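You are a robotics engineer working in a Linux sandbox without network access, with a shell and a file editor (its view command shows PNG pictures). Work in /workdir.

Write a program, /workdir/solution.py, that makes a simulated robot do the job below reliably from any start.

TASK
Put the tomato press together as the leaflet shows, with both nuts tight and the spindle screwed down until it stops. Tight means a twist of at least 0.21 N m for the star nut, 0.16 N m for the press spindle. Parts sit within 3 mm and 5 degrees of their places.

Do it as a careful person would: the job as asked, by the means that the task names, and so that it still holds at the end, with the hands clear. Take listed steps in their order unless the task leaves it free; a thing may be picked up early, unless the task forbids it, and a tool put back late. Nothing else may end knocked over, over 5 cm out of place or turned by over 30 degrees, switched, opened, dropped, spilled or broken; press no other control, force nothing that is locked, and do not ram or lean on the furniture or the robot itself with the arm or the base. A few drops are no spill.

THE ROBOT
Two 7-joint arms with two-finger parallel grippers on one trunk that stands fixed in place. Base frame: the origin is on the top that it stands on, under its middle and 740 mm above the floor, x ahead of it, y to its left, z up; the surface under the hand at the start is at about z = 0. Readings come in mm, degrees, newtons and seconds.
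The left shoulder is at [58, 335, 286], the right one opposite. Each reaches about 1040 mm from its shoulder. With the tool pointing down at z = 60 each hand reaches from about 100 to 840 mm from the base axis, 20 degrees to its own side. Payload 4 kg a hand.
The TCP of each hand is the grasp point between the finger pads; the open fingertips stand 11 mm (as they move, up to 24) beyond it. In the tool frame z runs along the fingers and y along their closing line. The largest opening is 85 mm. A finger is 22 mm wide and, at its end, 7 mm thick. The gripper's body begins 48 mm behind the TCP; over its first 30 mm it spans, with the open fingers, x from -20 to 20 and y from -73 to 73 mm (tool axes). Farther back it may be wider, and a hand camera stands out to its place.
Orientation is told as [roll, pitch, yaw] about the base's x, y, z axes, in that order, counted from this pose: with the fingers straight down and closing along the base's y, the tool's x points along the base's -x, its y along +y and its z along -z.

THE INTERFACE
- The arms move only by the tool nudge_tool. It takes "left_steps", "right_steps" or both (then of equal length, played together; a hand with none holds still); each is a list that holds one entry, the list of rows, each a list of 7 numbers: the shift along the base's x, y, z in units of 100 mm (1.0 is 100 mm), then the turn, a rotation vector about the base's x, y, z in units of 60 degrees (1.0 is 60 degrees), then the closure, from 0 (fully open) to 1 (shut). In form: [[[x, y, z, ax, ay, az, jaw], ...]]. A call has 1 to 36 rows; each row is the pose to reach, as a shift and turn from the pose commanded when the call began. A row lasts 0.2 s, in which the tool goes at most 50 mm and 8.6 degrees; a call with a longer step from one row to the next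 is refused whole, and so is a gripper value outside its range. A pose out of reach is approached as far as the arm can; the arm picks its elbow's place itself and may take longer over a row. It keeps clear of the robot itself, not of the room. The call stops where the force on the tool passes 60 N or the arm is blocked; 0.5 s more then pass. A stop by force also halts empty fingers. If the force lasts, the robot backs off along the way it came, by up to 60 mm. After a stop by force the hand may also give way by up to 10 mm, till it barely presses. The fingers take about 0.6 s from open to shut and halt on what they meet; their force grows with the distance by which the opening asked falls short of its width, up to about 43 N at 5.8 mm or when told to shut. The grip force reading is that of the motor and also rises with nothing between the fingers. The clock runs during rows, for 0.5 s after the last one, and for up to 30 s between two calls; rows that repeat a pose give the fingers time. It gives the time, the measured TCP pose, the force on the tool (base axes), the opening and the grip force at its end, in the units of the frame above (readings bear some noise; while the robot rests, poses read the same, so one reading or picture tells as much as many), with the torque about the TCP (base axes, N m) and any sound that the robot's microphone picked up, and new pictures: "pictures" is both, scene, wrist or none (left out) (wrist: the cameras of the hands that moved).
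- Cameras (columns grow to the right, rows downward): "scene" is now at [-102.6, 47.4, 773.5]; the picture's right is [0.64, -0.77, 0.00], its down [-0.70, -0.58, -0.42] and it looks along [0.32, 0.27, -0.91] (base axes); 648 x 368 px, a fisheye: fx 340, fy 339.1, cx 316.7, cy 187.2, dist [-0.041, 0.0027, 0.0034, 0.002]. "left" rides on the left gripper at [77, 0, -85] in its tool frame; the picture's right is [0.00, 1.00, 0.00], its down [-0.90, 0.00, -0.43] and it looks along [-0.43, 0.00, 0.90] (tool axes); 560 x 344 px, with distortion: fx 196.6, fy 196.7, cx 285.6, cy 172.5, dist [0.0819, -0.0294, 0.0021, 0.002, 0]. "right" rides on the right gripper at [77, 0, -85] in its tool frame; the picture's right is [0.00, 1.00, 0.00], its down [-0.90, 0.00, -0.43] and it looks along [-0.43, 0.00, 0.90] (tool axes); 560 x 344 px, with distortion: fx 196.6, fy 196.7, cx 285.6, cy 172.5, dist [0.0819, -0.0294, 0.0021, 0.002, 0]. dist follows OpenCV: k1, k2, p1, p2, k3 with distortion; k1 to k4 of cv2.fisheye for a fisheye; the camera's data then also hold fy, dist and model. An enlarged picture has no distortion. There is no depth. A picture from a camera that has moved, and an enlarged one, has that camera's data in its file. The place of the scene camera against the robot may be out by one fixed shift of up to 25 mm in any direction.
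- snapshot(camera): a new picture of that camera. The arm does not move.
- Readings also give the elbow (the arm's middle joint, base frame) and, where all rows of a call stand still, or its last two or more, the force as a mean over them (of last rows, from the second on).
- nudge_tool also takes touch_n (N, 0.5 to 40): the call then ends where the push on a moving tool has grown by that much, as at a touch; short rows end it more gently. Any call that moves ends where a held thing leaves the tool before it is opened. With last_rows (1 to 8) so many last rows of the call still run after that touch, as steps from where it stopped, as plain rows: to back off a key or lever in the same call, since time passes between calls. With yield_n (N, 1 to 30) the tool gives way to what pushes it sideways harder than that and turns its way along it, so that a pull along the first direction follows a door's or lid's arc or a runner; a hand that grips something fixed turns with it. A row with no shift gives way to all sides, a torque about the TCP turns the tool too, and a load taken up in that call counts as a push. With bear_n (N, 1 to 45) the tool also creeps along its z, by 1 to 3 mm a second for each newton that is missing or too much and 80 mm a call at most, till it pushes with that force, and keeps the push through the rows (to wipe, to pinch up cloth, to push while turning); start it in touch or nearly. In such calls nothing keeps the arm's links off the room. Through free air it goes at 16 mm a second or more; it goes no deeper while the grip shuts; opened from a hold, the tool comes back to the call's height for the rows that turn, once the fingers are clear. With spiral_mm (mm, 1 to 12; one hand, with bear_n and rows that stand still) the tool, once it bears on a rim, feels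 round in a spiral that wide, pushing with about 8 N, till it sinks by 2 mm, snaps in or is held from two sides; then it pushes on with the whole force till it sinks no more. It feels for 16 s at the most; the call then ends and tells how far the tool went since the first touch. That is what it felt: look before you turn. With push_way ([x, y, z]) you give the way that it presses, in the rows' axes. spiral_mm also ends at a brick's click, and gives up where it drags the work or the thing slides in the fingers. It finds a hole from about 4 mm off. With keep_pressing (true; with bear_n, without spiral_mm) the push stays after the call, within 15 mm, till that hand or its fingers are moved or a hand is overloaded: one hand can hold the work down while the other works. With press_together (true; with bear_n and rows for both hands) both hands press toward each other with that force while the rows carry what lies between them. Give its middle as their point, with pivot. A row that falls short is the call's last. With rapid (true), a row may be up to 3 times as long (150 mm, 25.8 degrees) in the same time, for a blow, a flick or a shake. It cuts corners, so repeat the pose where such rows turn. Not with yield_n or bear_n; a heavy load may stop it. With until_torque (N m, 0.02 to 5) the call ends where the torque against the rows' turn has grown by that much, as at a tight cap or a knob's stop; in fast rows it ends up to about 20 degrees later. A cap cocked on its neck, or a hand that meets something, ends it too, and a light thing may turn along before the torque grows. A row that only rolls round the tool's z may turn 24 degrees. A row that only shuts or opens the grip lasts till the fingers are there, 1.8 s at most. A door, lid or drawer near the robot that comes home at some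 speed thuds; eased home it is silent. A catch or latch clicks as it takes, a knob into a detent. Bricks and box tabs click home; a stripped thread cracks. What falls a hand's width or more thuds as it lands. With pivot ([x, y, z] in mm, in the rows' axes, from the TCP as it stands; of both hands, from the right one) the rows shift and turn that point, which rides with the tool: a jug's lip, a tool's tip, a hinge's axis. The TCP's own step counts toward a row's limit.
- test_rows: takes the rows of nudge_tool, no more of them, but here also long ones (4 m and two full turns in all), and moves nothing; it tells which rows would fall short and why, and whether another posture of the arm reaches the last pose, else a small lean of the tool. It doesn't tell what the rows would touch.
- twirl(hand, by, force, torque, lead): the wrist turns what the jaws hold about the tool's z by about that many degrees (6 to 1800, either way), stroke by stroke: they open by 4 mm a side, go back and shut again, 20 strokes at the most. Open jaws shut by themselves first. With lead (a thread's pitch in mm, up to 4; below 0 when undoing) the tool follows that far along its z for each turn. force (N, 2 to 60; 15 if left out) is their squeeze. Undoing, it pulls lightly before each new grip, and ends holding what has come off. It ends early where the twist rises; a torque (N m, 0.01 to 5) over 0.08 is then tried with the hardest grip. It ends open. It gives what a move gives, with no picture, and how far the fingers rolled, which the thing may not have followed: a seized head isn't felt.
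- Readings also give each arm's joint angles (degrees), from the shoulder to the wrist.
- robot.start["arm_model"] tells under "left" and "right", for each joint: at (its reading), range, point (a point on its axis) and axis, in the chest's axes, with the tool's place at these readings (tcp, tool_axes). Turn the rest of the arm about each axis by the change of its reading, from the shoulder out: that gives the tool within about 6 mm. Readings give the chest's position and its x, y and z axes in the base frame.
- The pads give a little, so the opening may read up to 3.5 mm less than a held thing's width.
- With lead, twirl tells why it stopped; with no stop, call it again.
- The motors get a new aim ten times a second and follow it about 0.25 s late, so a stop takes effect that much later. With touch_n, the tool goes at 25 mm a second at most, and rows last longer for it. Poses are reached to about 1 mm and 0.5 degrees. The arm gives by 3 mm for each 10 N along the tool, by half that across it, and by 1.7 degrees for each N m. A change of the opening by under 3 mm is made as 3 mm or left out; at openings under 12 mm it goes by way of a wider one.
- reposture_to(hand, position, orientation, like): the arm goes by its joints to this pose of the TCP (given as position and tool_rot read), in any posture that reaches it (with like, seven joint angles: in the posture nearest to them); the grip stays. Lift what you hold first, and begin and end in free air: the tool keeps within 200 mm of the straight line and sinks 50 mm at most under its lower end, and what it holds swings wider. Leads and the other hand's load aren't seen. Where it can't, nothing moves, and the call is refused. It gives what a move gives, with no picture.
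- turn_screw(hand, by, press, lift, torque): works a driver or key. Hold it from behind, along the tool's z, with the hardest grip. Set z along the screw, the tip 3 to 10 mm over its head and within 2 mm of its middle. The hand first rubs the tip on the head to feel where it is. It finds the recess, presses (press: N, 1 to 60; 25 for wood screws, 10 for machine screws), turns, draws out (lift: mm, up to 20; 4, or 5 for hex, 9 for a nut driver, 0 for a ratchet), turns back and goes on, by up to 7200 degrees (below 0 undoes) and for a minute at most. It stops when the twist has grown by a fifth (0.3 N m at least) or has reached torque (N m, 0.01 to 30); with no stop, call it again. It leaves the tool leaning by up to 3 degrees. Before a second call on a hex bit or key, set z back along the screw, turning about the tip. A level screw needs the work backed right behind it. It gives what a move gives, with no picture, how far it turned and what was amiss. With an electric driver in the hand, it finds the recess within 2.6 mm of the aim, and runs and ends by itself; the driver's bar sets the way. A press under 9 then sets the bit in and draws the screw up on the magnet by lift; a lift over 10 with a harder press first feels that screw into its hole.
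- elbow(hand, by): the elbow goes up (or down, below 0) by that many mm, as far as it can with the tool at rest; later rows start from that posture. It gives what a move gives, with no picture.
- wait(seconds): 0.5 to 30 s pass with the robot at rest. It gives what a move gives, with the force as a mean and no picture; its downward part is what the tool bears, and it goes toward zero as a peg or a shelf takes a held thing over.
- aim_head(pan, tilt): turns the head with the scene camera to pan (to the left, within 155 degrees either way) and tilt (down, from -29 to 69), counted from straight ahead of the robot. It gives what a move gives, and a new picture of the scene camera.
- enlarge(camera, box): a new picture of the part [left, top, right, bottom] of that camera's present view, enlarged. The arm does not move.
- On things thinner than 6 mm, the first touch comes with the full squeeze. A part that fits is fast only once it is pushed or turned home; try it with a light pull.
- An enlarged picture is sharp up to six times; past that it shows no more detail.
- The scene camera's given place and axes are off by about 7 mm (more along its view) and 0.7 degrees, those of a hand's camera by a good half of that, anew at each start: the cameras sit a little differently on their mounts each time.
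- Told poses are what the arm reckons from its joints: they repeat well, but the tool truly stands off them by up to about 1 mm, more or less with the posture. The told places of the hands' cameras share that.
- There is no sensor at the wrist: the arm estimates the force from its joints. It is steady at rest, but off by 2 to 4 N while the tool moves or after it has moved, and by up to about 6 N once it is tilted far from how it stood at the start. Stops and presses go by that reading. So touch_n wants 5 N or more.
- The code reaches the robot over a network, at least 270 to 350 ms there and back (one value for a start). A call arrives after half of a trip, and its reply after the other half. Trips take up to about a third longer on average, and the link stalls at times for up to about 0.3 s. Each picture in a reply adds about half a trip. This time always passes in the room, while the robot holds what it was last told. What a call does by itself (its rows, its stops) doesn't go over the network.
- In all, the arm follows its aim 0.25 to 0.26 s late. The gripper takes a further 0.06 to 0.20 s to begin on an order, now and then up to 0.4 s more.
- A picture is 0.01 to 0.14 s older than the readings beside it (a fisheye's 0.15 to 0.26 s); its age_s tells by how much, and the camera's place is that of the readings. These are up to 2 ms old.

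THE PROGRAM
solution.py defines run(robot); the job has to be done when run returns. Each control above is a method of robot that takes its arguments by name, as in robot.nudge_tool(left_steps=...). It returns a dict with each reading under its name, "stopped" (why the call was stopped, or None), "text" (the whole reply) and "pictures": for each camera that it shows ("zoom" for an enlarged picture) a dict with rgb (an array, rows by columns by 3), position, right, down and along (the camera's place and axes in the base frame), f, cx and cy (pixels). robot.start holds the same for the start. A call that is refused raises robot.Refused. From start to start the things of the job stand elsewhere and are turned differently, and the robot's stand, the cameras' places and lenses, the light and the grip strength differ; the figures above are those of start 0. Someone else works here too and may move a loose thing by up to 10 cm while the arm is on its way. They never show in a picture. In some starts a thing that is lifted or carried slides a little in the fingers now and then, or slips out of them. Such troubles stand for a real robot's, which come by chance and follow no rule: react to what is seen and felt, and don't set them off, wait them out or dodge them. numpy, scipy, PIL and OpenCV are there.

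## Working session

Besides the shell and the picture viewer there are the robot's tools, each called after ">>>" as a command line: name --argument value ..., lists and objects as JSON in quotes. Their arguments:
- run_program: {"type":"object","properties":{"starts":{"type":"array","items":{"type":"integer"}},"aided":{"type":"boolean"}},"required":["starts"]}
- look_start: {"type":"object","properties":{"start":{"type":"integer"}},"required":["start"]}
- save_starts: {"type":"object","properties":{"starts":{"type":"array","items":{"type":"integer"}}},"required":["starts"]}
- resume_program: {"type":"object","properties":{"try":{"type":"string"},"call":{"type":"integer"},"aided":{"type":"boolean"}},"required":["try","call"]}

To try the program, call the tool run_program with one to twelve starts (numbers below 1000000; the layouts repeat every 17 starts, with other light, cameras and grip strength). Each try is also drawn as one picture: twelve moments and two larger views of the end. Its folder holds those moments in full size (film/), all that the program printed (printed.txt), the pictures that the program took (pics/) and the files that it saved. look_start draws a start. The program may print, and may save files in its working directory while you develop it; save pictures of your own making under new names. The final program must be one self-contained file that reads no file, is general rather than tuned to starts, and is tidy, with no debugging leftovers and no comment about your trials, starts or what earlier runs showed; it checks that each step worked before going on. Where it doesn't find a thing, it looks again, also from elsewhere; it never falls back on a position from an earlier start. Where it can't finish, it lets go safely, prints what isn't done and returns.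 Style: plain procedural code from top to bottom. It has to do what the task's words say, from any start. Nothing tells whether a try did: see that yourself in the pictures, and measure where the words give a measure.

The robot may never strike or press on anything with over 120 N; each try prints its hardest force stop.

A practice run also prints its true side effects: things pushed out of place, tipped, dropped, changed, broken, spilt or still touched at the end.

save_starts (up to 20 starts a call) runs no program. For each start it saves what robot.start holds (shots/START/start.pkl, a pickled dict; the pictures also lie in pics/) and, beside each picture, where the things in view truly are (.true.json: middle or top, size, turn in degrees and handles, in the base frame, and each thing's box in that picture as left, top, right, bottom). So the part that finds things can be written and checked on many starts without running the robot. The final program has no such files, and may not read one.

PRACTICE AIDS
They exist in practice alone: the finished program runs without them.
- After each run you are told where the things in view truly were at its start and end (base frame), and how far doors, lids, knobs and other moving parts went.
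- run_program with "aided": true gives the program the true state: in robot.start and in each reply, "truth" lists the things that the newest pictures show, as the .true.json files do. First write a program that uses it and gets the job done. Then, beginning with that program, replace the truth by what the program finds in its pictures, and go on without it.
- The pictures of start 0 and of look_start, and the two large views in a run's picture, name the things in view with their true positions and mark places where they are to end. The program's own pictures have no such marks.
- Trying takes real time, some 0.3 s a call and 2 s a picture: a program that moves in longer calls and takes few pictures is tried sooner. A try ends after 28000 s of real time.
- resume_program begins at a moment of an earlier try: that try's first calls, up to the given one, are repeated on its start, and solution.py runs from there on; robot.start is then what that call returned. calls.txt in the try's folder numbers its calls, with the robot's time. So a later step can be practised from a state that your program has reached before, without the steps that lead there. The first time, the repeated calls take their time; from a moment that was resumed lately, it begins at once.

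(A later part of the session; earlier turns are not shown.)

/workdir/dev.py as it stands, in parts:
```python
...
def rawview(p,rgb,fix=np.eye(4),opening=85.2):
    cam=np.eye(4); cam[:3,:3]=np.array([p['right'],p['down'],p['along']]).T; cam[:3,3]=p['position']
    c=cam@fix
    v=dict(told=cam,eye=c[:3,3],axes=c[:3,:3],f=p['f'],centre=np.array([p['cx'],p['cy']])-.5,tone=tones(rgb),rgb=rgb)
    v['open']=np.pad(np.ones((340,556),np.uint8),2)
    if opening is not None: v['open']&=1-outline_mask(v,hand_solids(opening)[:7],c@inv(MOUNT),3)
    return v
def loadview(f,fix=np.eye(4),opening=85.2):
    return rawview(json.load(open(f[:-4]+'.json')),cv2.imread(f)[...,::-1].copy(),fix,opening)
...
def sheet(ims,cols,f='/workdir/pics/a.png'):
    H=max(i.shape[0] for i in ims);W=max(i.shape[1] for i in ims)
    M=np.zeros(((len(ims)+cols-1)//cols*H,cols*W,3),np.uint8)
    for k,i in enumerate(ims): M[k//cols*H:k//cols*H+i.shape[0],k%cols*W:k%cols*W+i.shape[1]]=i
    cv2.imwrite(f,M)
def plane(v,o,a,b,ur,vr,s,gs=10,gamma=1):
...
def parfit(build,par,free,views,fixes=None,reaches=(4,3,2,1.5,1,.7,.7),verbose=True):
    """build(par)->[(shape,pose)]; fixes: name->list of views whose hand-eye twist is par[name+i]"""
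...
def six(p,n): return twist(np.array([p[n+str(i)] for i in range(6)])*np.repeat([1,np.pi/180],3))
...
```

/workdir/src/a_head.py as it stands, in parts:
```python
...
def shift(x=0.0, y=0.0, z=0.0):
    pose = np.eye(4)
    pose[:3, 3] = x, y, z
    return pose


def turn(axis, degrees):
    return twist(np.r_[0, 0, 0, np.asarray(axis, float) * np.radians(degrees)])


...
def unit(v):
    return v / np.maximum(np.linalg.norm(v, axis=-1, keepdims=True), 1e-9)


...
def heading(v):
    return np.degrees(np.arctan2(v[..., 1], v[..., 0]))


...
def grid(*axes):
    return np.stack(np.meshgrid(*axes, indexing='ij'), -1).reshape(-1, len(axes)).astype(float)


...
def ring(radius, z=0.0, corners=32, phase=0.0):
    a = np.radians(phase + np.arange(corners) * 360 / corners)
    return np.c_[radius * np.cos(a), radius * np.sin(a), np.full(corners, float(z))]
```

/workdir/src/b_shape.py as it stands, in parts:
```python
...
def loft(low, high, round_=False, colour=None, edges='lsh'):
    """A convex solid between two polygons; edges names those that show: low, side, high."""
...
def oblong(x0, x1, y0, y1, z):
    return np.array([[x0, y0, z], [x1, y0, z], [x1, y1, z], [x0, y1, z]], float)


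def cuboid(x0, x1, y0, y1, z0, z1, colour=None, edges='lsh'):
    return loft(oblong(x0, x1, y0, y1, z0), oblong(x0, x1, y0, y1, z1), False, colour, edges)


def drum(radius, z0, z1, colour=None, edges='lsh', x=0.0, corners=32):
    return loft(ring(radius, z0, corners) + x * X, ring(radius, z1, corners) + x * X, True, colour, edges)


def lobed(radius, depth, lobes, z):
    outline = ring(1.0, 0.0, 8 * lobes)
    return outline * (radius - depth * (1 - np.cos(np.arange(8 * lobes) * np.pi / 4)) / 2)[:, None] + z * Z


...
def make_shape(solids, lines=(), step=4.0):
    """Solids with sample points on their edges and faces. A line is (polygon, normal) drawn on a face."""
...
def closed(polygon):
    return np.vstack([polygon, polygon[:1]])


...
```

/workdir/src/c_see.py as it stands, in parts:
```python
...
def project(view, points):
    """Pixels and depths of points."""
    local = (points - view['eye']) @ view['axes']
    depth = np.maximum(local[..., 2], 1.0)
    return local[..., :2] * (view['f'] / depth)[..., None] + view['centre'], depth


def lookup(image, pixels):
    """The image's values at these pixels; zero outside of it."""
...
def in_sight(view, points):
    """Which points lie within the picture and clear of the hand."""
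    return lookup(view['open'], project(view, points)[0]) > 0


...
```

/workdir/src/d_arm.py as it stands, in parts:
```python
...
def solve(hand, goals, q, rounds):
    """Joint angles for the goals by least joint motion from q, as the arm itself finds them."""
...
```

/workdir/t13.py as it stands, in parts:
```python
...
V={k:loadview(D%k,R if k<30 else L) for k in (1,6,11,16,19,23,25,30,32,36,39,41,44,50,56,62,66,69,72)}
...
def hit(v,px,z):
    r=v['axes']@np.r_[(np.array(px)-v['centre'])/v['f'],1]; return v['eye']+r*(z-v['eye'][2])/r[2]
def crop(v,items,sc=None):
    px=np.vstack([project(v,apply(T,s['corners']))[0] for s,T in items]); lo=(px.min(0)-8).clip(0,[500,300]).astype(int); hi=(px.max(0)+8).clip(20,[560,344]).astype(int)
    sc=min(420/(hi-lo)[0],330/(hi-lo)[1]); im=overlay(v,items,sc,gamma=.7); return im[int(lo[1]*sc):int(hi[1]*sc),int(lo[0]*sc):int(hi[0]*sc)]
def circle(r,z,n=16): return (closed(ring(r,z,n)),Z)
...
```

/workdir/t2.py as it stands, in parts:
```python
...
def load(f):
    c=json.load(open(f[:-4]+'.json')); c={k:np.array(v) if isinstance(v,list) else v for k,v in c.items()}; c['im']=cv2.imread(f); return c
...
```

View /workdir/pics/a.png

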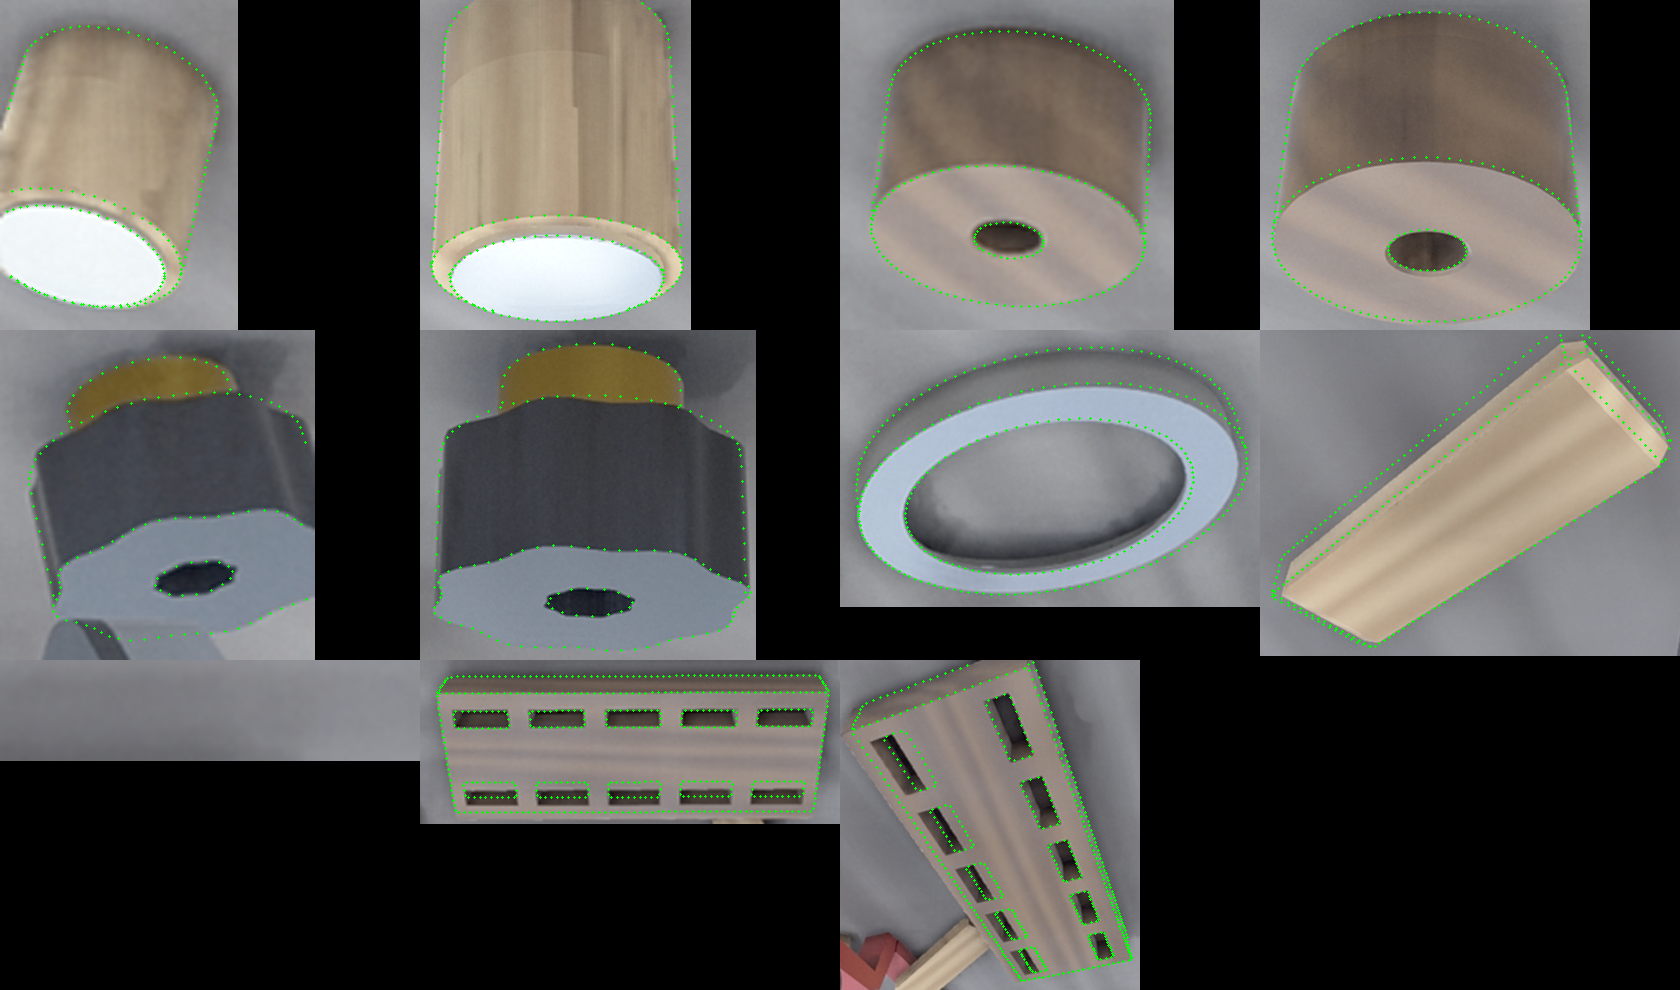

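```bash
cd /workdir && cat > t14.py <<'EOF'
from t13 import *
ims=[]
def rack(p):
    L=[(closed(oblong(i*p['px']-p['sw'],i*p['px']+p['sw'],s*p['py']-p['st'],s*p['py']+p['st'],p['h']+p['z'])),Z) for i in range(-2,3) for s in (1,-1)]
    return [(make_shape([cuboid(-p['l'],p['l'],-p['w'],p['w'],p['z'],p['h']+p['z'],'brown')],L,step=4),shift(p['x'],p['y'])@turn(Z,p['a']))]
p=dict(l=121.7,w=48,h=26,px=48,py=30,sw=17.2,st=6,x=212.5,y=799.4,a=90,z=0); p=parfit(rack,p,list(p),[V[30],V[36],V[39],V[41]],None,(3,2,1.5,1,.7)); ims+=[crop(V[k],rack(p)) for k in (36,)]
def stave(p):
    w,t,l,c,e=p['w'],p['t'],p['l'],p['c'],p['e']
    so=[cuboid(-w,w,-t,t,-l+e,l-e,'wood')]+[loft(oblong(-w,w,-t,t,s*(l-e)),oblong(-w+c,w-c,-t+c,t-c,s*l),edges='sh') for s in (1,-1)]
    return [(make_shape(so,step=2),shift(p['x'],p['y'],p['z'])@turn(Z,p['a'])@turn(X,90))]
p=dict(w=16,t=5,l=50,c=1.5,e=3,x=42,y=904,z=4,a=-66); p=parfit(stave,p,['x','y','z','a'],[V[32]],None,(4,3,2,1.5,1)); p=parfit(stave,p,['x','y','z','a','c','e','w'],[V[32]],None,(1,.7,.5)); ims+=[crop(V[k],stave(p)) for k in (32,)]
def plate(p): return [(make_shape([drum(p['r'],0,p['h'],'wood'),drum(p['r2'],p['h'],p['h2'],'wood'),drum(p['r3'],p['h2'],p['h3'],'steel','ls'),loft(ring(p['r3'],p['h3']),ring(p['r4'],68),True,None,'h')],step=2),shift(p['x'],p['y'],p['z']))]
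p=dict(r=50.5,h=12,r2=16,h2=55,r3=6,h3=66,r4=4.5,x=218,y=26,z=0)
W=[loadview('runs/004_start16/pics/%03d_zoom.png'%k) for k in (31,33,13,16)]
p=parfit(plate,p,['x','y','h','r2','h2','r3','r4'],[V[11],V[6]],None,(3,2,1.5,1,.7)); ims+=[crop(V[k],plate(p)) for k in (11,6)]
sheet(ims,4); a=cv2.imread('pics/a.png')
b=plane(V[39],(355-11,770,0),(0,1,0),(0,0,-1),(-160,160),(-80,10),5,gs=10,gamma=.7)
c=plane(V[41],(355,770,12),(0,1,0),(1,0,0),(-160,160),(-30,30),5,gs=10,gamma=.7)
d=np.hstack([w['rgb'][...,::-1] for w in W[:3]])
M=np.zeros((a.shape[0]+b.shape[0]+c.shape[0]+344,1680,3),np.uint8); y=0
for i in (a,b,c,d): M[y:y+i.shape[0],:min(1680,i.shape[1])]=i[:,:1680]; y+=i.shape[0]
cv2.imwrite('pics/a.png',M)
EOF
python3 t14.py
```

```text
med 0.133 {'l': 121.65, 'w': 48.0, 'h': 25.65, 'px': 47.98, 'py': 30.04, 'sw': 17.24, 'st': 6.06, 'x': 212.43, 'y': 799.36, 'a': 89.85, 'z': 0.52}
med 0.062 {'x': 41.94, 'y': 904.28, 'z': 5.23, 'a': -66.35}
med 0.013 {'x': 41.92, 'y': 904.15, 'z': 5.42, 'a': -66.37, 'c': 1.82, 'e': 4.07, 'w': 16.07}
med 0.046 {'x': 218.67, 'y': 25.26, 'h': 12.39, 'r2': 16.12, 'h2': 54.77, 'r3': 5.89, 'r4': 4.53}
```

View /workdir/pics/a.png

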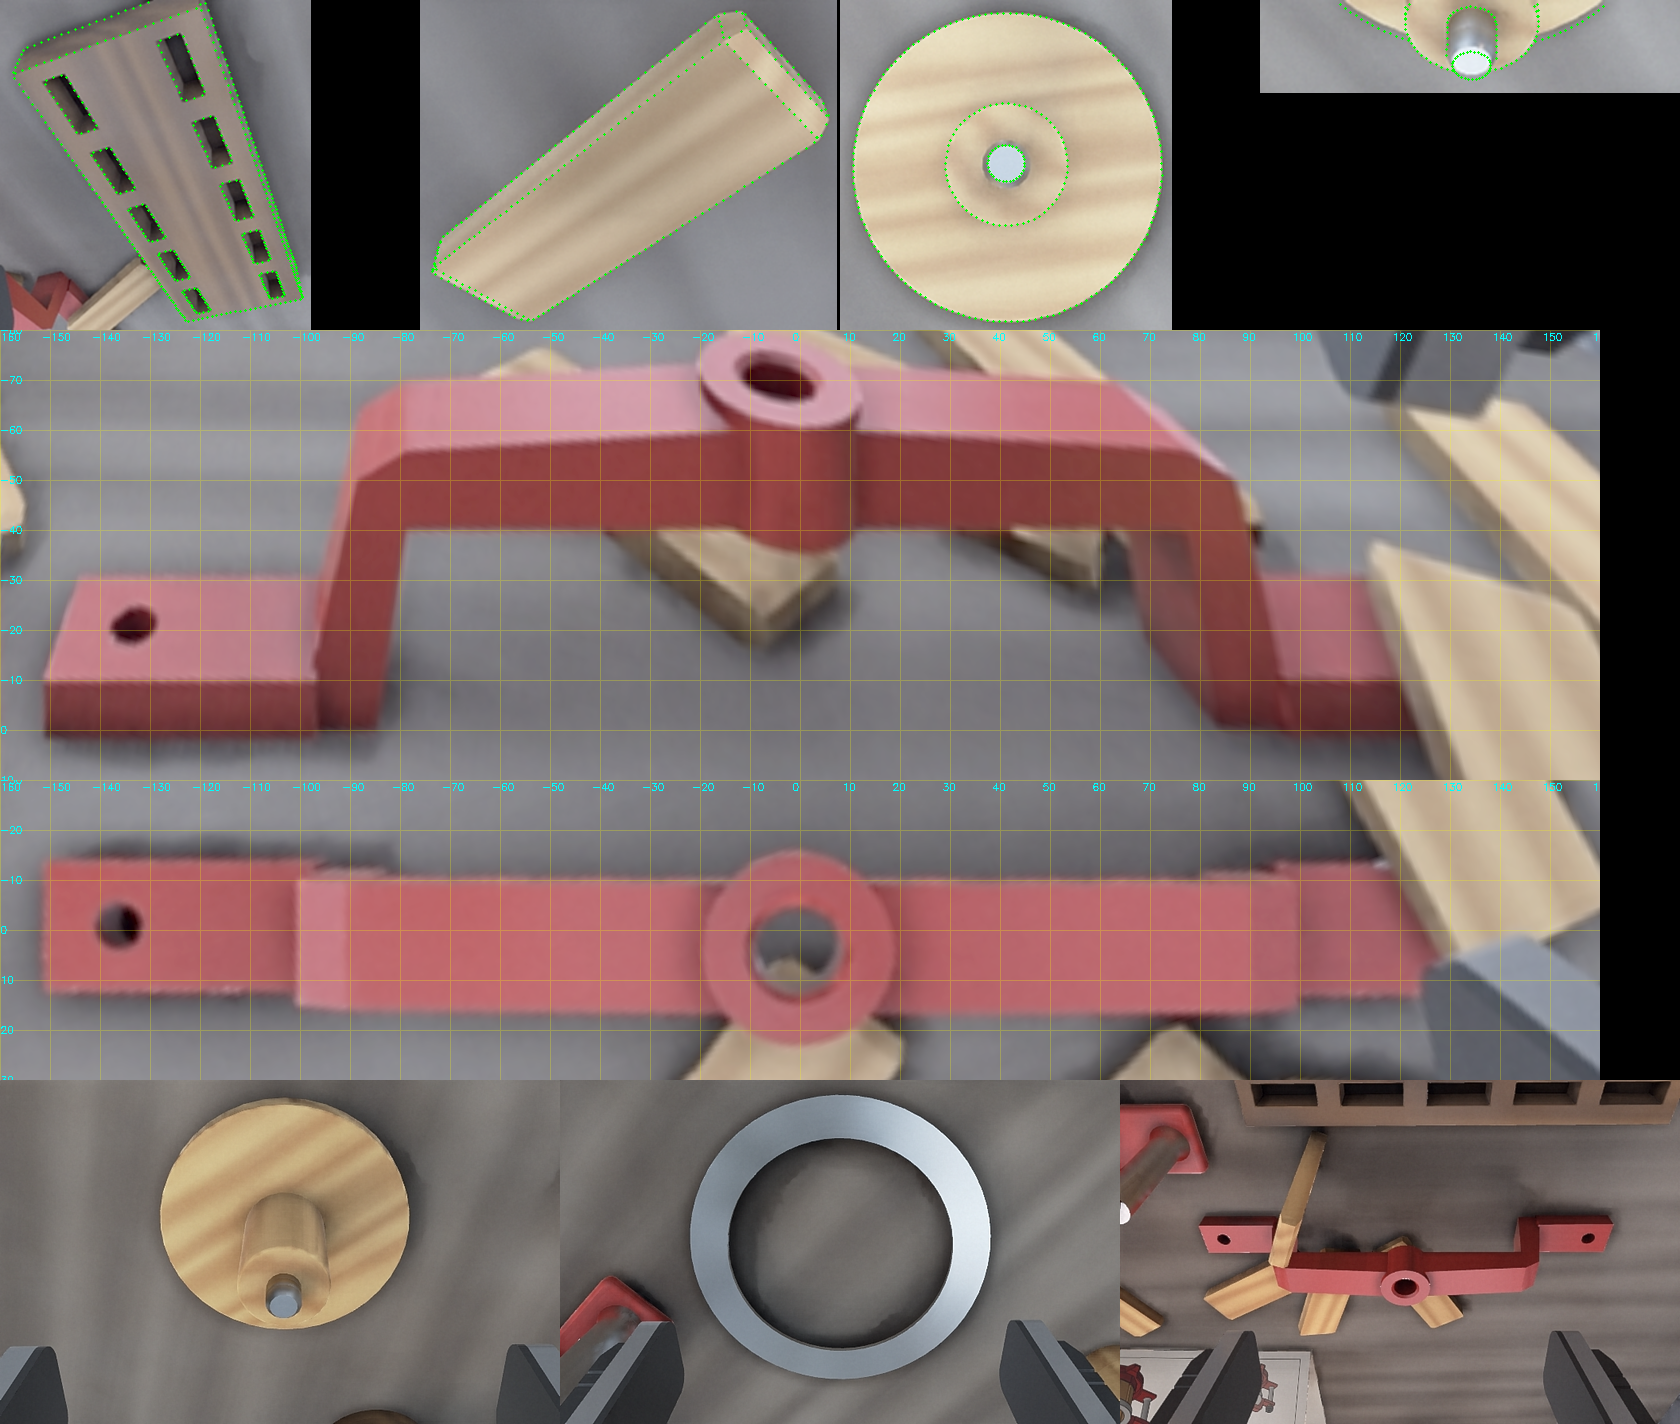

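```bash
cd /workdir && cat > t15.py <<'EOF'
from t13 import *
ims=[]
def side(poly,w,col,edges='lsh'): return loft(*[[(x,y,z) for x,z in poly] for y in (-w,w)],False,col,edges)
def yoke(p):
    so=[drum(p['rb'],p['b0'],p['b1'],'red',corners=24)]; L=[circle(p['rh'],p['b1'])]
    for s in (1,-1):
        so+=[cuboid(s*p['f0'],s*p['f1'],-p['fw'],p['fw'],0,p['fh'],'red'),
             side([(s*p['l0'],0),(s*p['l1'],0),(s*p['l2'],p['z2']),(s*p['l3'],p['z3']),(s*p['l4'],p['z0'])],p['w'],'red'),
             side([(s*10,p['z0']),(s*p['l3'],p['z0']),(s*p['l3'],p['z3']),(s*10,p['z4'])],p['w'],'red','lh')]
        L+=[(closed(ring(p['h'],p['fh'],12))+s*p['hx']*X,Z)]
    return [(make_shape(so,L,step=3),shift(p['x'],p['y'],p['z'])@turn(Z,p['a']))]
p=dict(rb=15,b0=38,b1=64,rh=8,f0=96,f1=150,fw=13,fh=12,l0=84,l1=96,l2=88,z2=50,l3=78,z3=56,l4=78,z0=40,w=11,z4=60,h=4.5,hx=135,x=355,y=770,z=0,a=90)
p=parfit(yoke,p,['x','y','z','a'],[V[30],V[39],V[41],V[36]],None,(3,2,1.5)); p=parfit(yoke,p,[k for k in p if k not in('b1','f0')],[V[30],V[39],V[41],V[36]],None,(1.5,1,.7)); ims+=[crop(V[k],yoke(p)) for k in (39,41)]
def spindle(p):
    so=[drum(p['r'],0,p['l'],'steel','ls',corners=16),loft(lobed(p['R'],p['d'],6,p['k0']),lobed(p['R'],p['d'],6,p['k1']),False,None,'lh'),drum(p['R']-p['d']/2,p['k0'],p['k1'],'dark','s')]
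    so[1]['radius']=0
    return [(make_shape(so,[(closed(lobed(p['R2'],p['d2'],6,p['k2'])),Z)],step=1.5),shift(p['x'],p['y'],p['z'])@turn(Z,p['a'])@turn(Y,p['b'])@turn(Z,p['c'])@shift(0,0,-45))]
def tri(a,pa,b,pb):
    A=np.zeros((3,3));B=np.zeros(3)
    for v,px in ((a,pa),(b,pb)):
        r=unit(v['axes']@np.r_[(np.array(px)-v['centre'])/v['f'],1]); M=np.eye(3)-np.outer(r,r); A+=M;B+=M@v['eye']
    return np.linalg.solve(A,B)
top=tri(V[25],(335,151),V[72],(210,103)); tip=tri(V[25],(107,133),V[72],(248,218)); ax=top-tip; print(top,tip,np.linalg.norm(ax))
c=tip+unit(ax)*45; Ln=np.linalg.norm(ax)
best=None
for c0 in (0,15,30,45):
    p=dict(r=6,l=Ln-20,R=25,d=3,k0=Ln-18,k1=Ln-3,k2=Ln,R2=22,d2=3,x=c[0],y=c[1],z=c[2],a=heading(ax),b=np.degrees(np.arccos(unit(ax)[2])),c=c0)
    p=parfit(spindle,p,['x','y','z','a','b','c','R','R2'],[V[25],V[72],V[1],V[6]],None,(3,2,1.5),False); p=parfit(spindle,p,list(p),[V[25],V[72],V[1],V[6]],None,(1.5,1,.7)); ims+=[crop(V[k],spindle(p)) for k in (25,72)]
sheet(ims,4)
EOF
python3 t15.py
```

```text
med 0.246 {'x': 354.22, 'y': 769.03, 'z': 0.37, 'a': 89.93}
med 0.149 {'rb': 16.1, 'b0': 38.99, 'rh': 7.72, 'f1': 150.12, 'fw': 13.23, 'fh': 11.69, 'l0': 84.06, 'l1': 99.46, 'l2': 87.93, 'z2': 48.89, 'l3': 77.95, 'z3': 55.5, 'l4': 77.88, 'z0': 40.09, 'w': 11.42, 'z4': 59.77, 'h': 4.23, 'hx': 134.83, 'x': 354.47, 'y': 769.02, 'z': 0.5, 'a': 89.92}
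[481.55 220.94  28.9 ] [541.62 183.72   5.73] 74.36604941648693
med 0.206 {'r': 5.95, 'l': 54.13, 'R': 27.02, 'd': 2.74, 'k0': 57.59, 'k1': 71.41, 'k2': 74.0, 'R2': 24.27, 'd2': 2.45, 'x': 503.39, 'y': 207.14, 'z': 20.62, 'a': 149.17, 'b': 71.62, 'c': 8.9}
med 0.201 {'r': 5.95, 'l': 54.01, 'R': 27.0, 'd': 2.71, 'k0': 57.53, 'k1': 71.44, 'k2': 74.01, 'R2': 24.27, 'd2': 2.45, 'x': 503.41, 'y': 207.14, 'z': 20.62, 'a': 149.18, 'b': 71.62, 'c': 8.87}
med 0.203 {'r': 5.95, 'l': 53.83, 'R': 26.93, 'd': 2.61, 'k0': 57.34, 'k1': 71.44, 'k2': 74.01, 'R2': 24.27, 'd2': 2.43, 'x': 503.41, 'y': 207.14, 'z': 20.62, 'a': 149.18, 'b': 71.63, 'c': 8.83}
med 0.207 {'r': 5.95, 'l': 54.52, 'R': 26.82, 'd': 2.33, 'k0': 57.19, 'k1': 71.35, 'k2': 74.02, 'R2': 24.26, 'd2': 2.32, 'x': 503.44, 'y': 207.14, 'z': 20.6, 'a': 149.23, 'b': 71.72, 'c': 69.16}
```

View /workdir/pics/a.png

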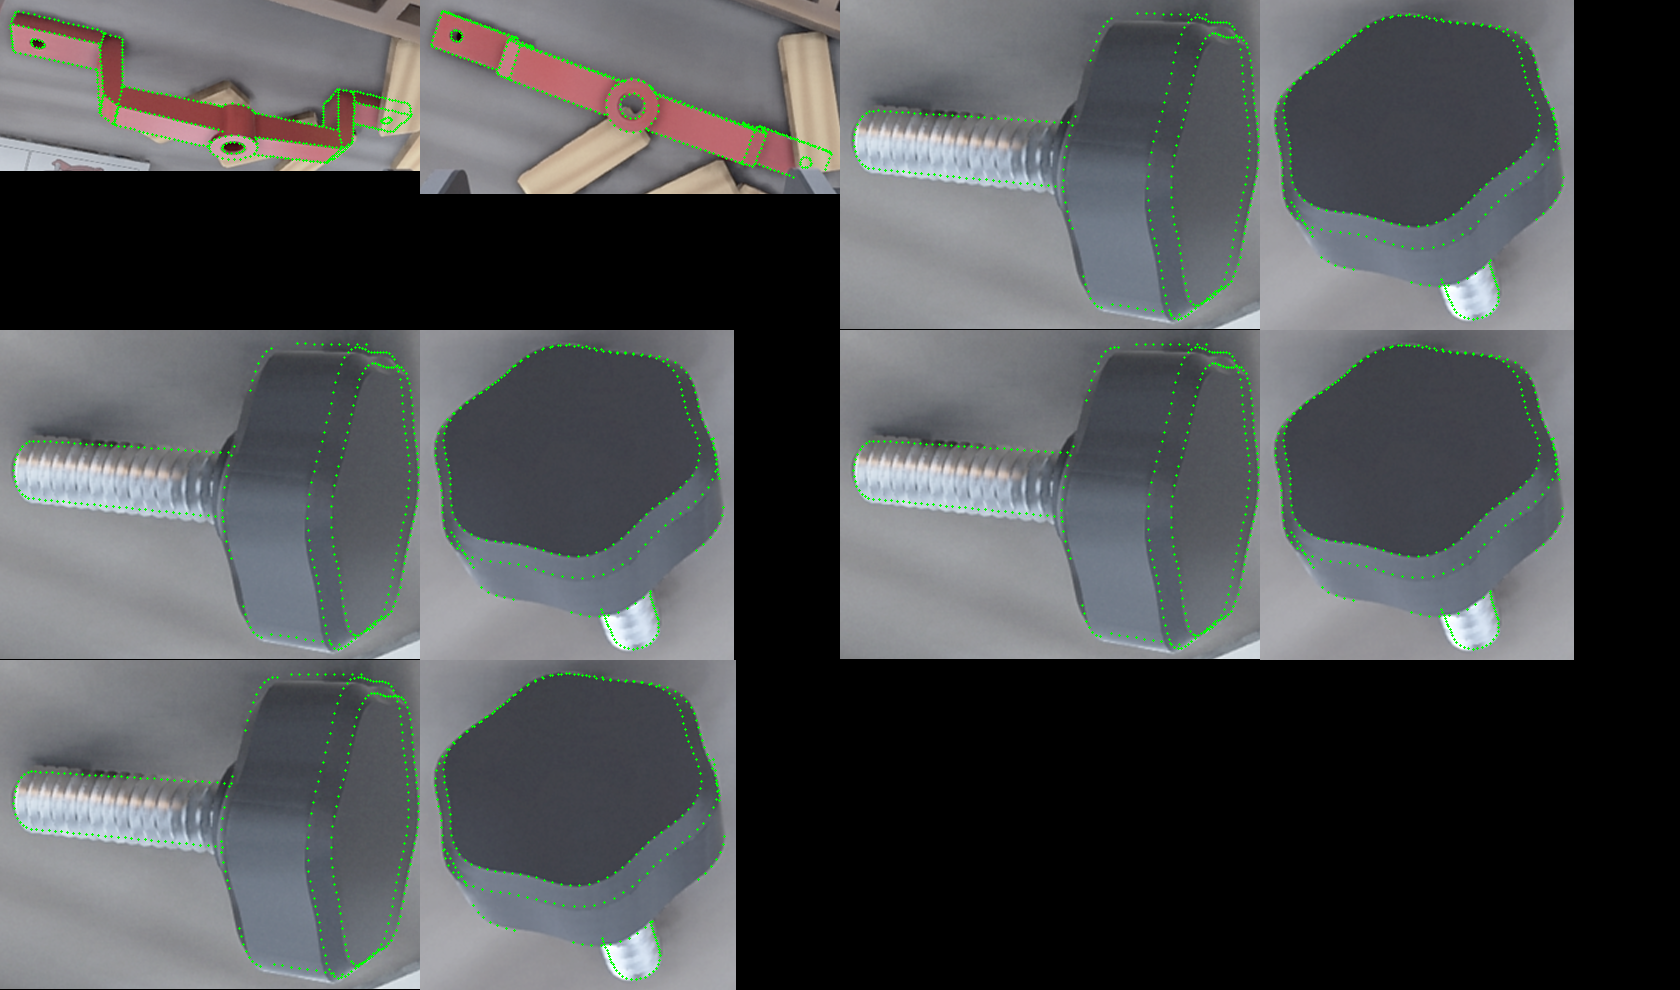

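```bash
cd /workdir
cat > t16.py <<'EOF'
from t13 import *
def tri(*obs):
    A=np.zeros((3,3));B=np.zeros(3)
    for v,px in obs:
        r=unit(v['axes']@np.r_[(np.array(px)-v['centre'])/v['f'],1]); M=np.eye(3)-np.outer(r,r); A+=M;B+=M@v['eye']
    return np.linalg.solve(A,B)
fp=pickle.load(open('fingpar.pkl','rb'))
def sv(r,a,b):
    d=pickle.load(open(f'runs/{r}/survey.pkl','rb')); return [rawview(q,cv2.imdecode(q['rgb'],1),six(fp,a if q['hand']=='right' else b)) for q in d['pics'] if q['tag']=='survey']
A=sv('007_start4','c','d'); B=sv('007_start12','e','f')
if __name__=='__main__':
    print('12: bottom right',tri((B[6],(320,188)),(B[7],(229,186))), 'bottom left',hit(B[5],(297,122),0), 'top left',tri((B[6],(18,27)),(B[5],(393,1))),'top right',hit(B[6],(382,138),280))
    print('stand rear right',hit(B[7],(191,121),0), 'docker front',hit(B[7],(405,86),0), hit(B[0],(386,200),0),'rear',hit(B[0],(450,168),0))
    print('4: bl',hit(A[6],(256,124),0),'br',hit(A[0],(315,216),0),'bl',hit(A[0],(358,56),0),'rear',hit(A[5],(448,119),0))
    print('table 4',hit(A[4],(241,101),0),hit(A[4],(548,104),0),hit(A[0],(105,280),0),'12',hit(B[4],(178,31),0),hit(B[4],(508,30),0),hit(B[4],(516,150),0),hit(B[4],(237,300),0))
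    def ortho(v):
        G=grid(np.arange(900,-450,-2.5),np.arange(1350,-600,-2.5),[0]); px,d=project(v,G); return (lookup(v['rgb'][...,::-1].copy(),px)*(in_sight(v,G)&(d>1))[:,None]).reshape(540,780,3).astype('u1')
    sheet([ortho(v) for v in (A[6],A[0],B[6],B[7])],2)
EOF
python3 t16.py
```

```text
12: bottom right [424.98 330.29  12.65] bottom left [473.99 749.83   0.  ] top left [616.36 733.3  264.83] top right [569.96 321.58 280.  ]
stand rear right [611.4  313.55   0.  ] docker front [ 422.11 -177.37    0.  ] [ 430.53 -178.52    0.  ] rear [ 614.62 -181.41    0.  ]
4: bl [561.48 521.7    0.  ] br [ 236.13 -128.35    0.  ] bl [525.19 180.38   0.  ] rear [769.16 471.29   0.  ]
table 4 [ 29.9  989.01  -0.  ] [831.45 848.44   0.  ] [-454.74   17.84    0.  ] 12 [ -90.6  1180.86    0.  ] [ 723.76 1039.84   -0.  ] [724.37 737.49   0.  ] [-90.56 446.94   0.  ]
```

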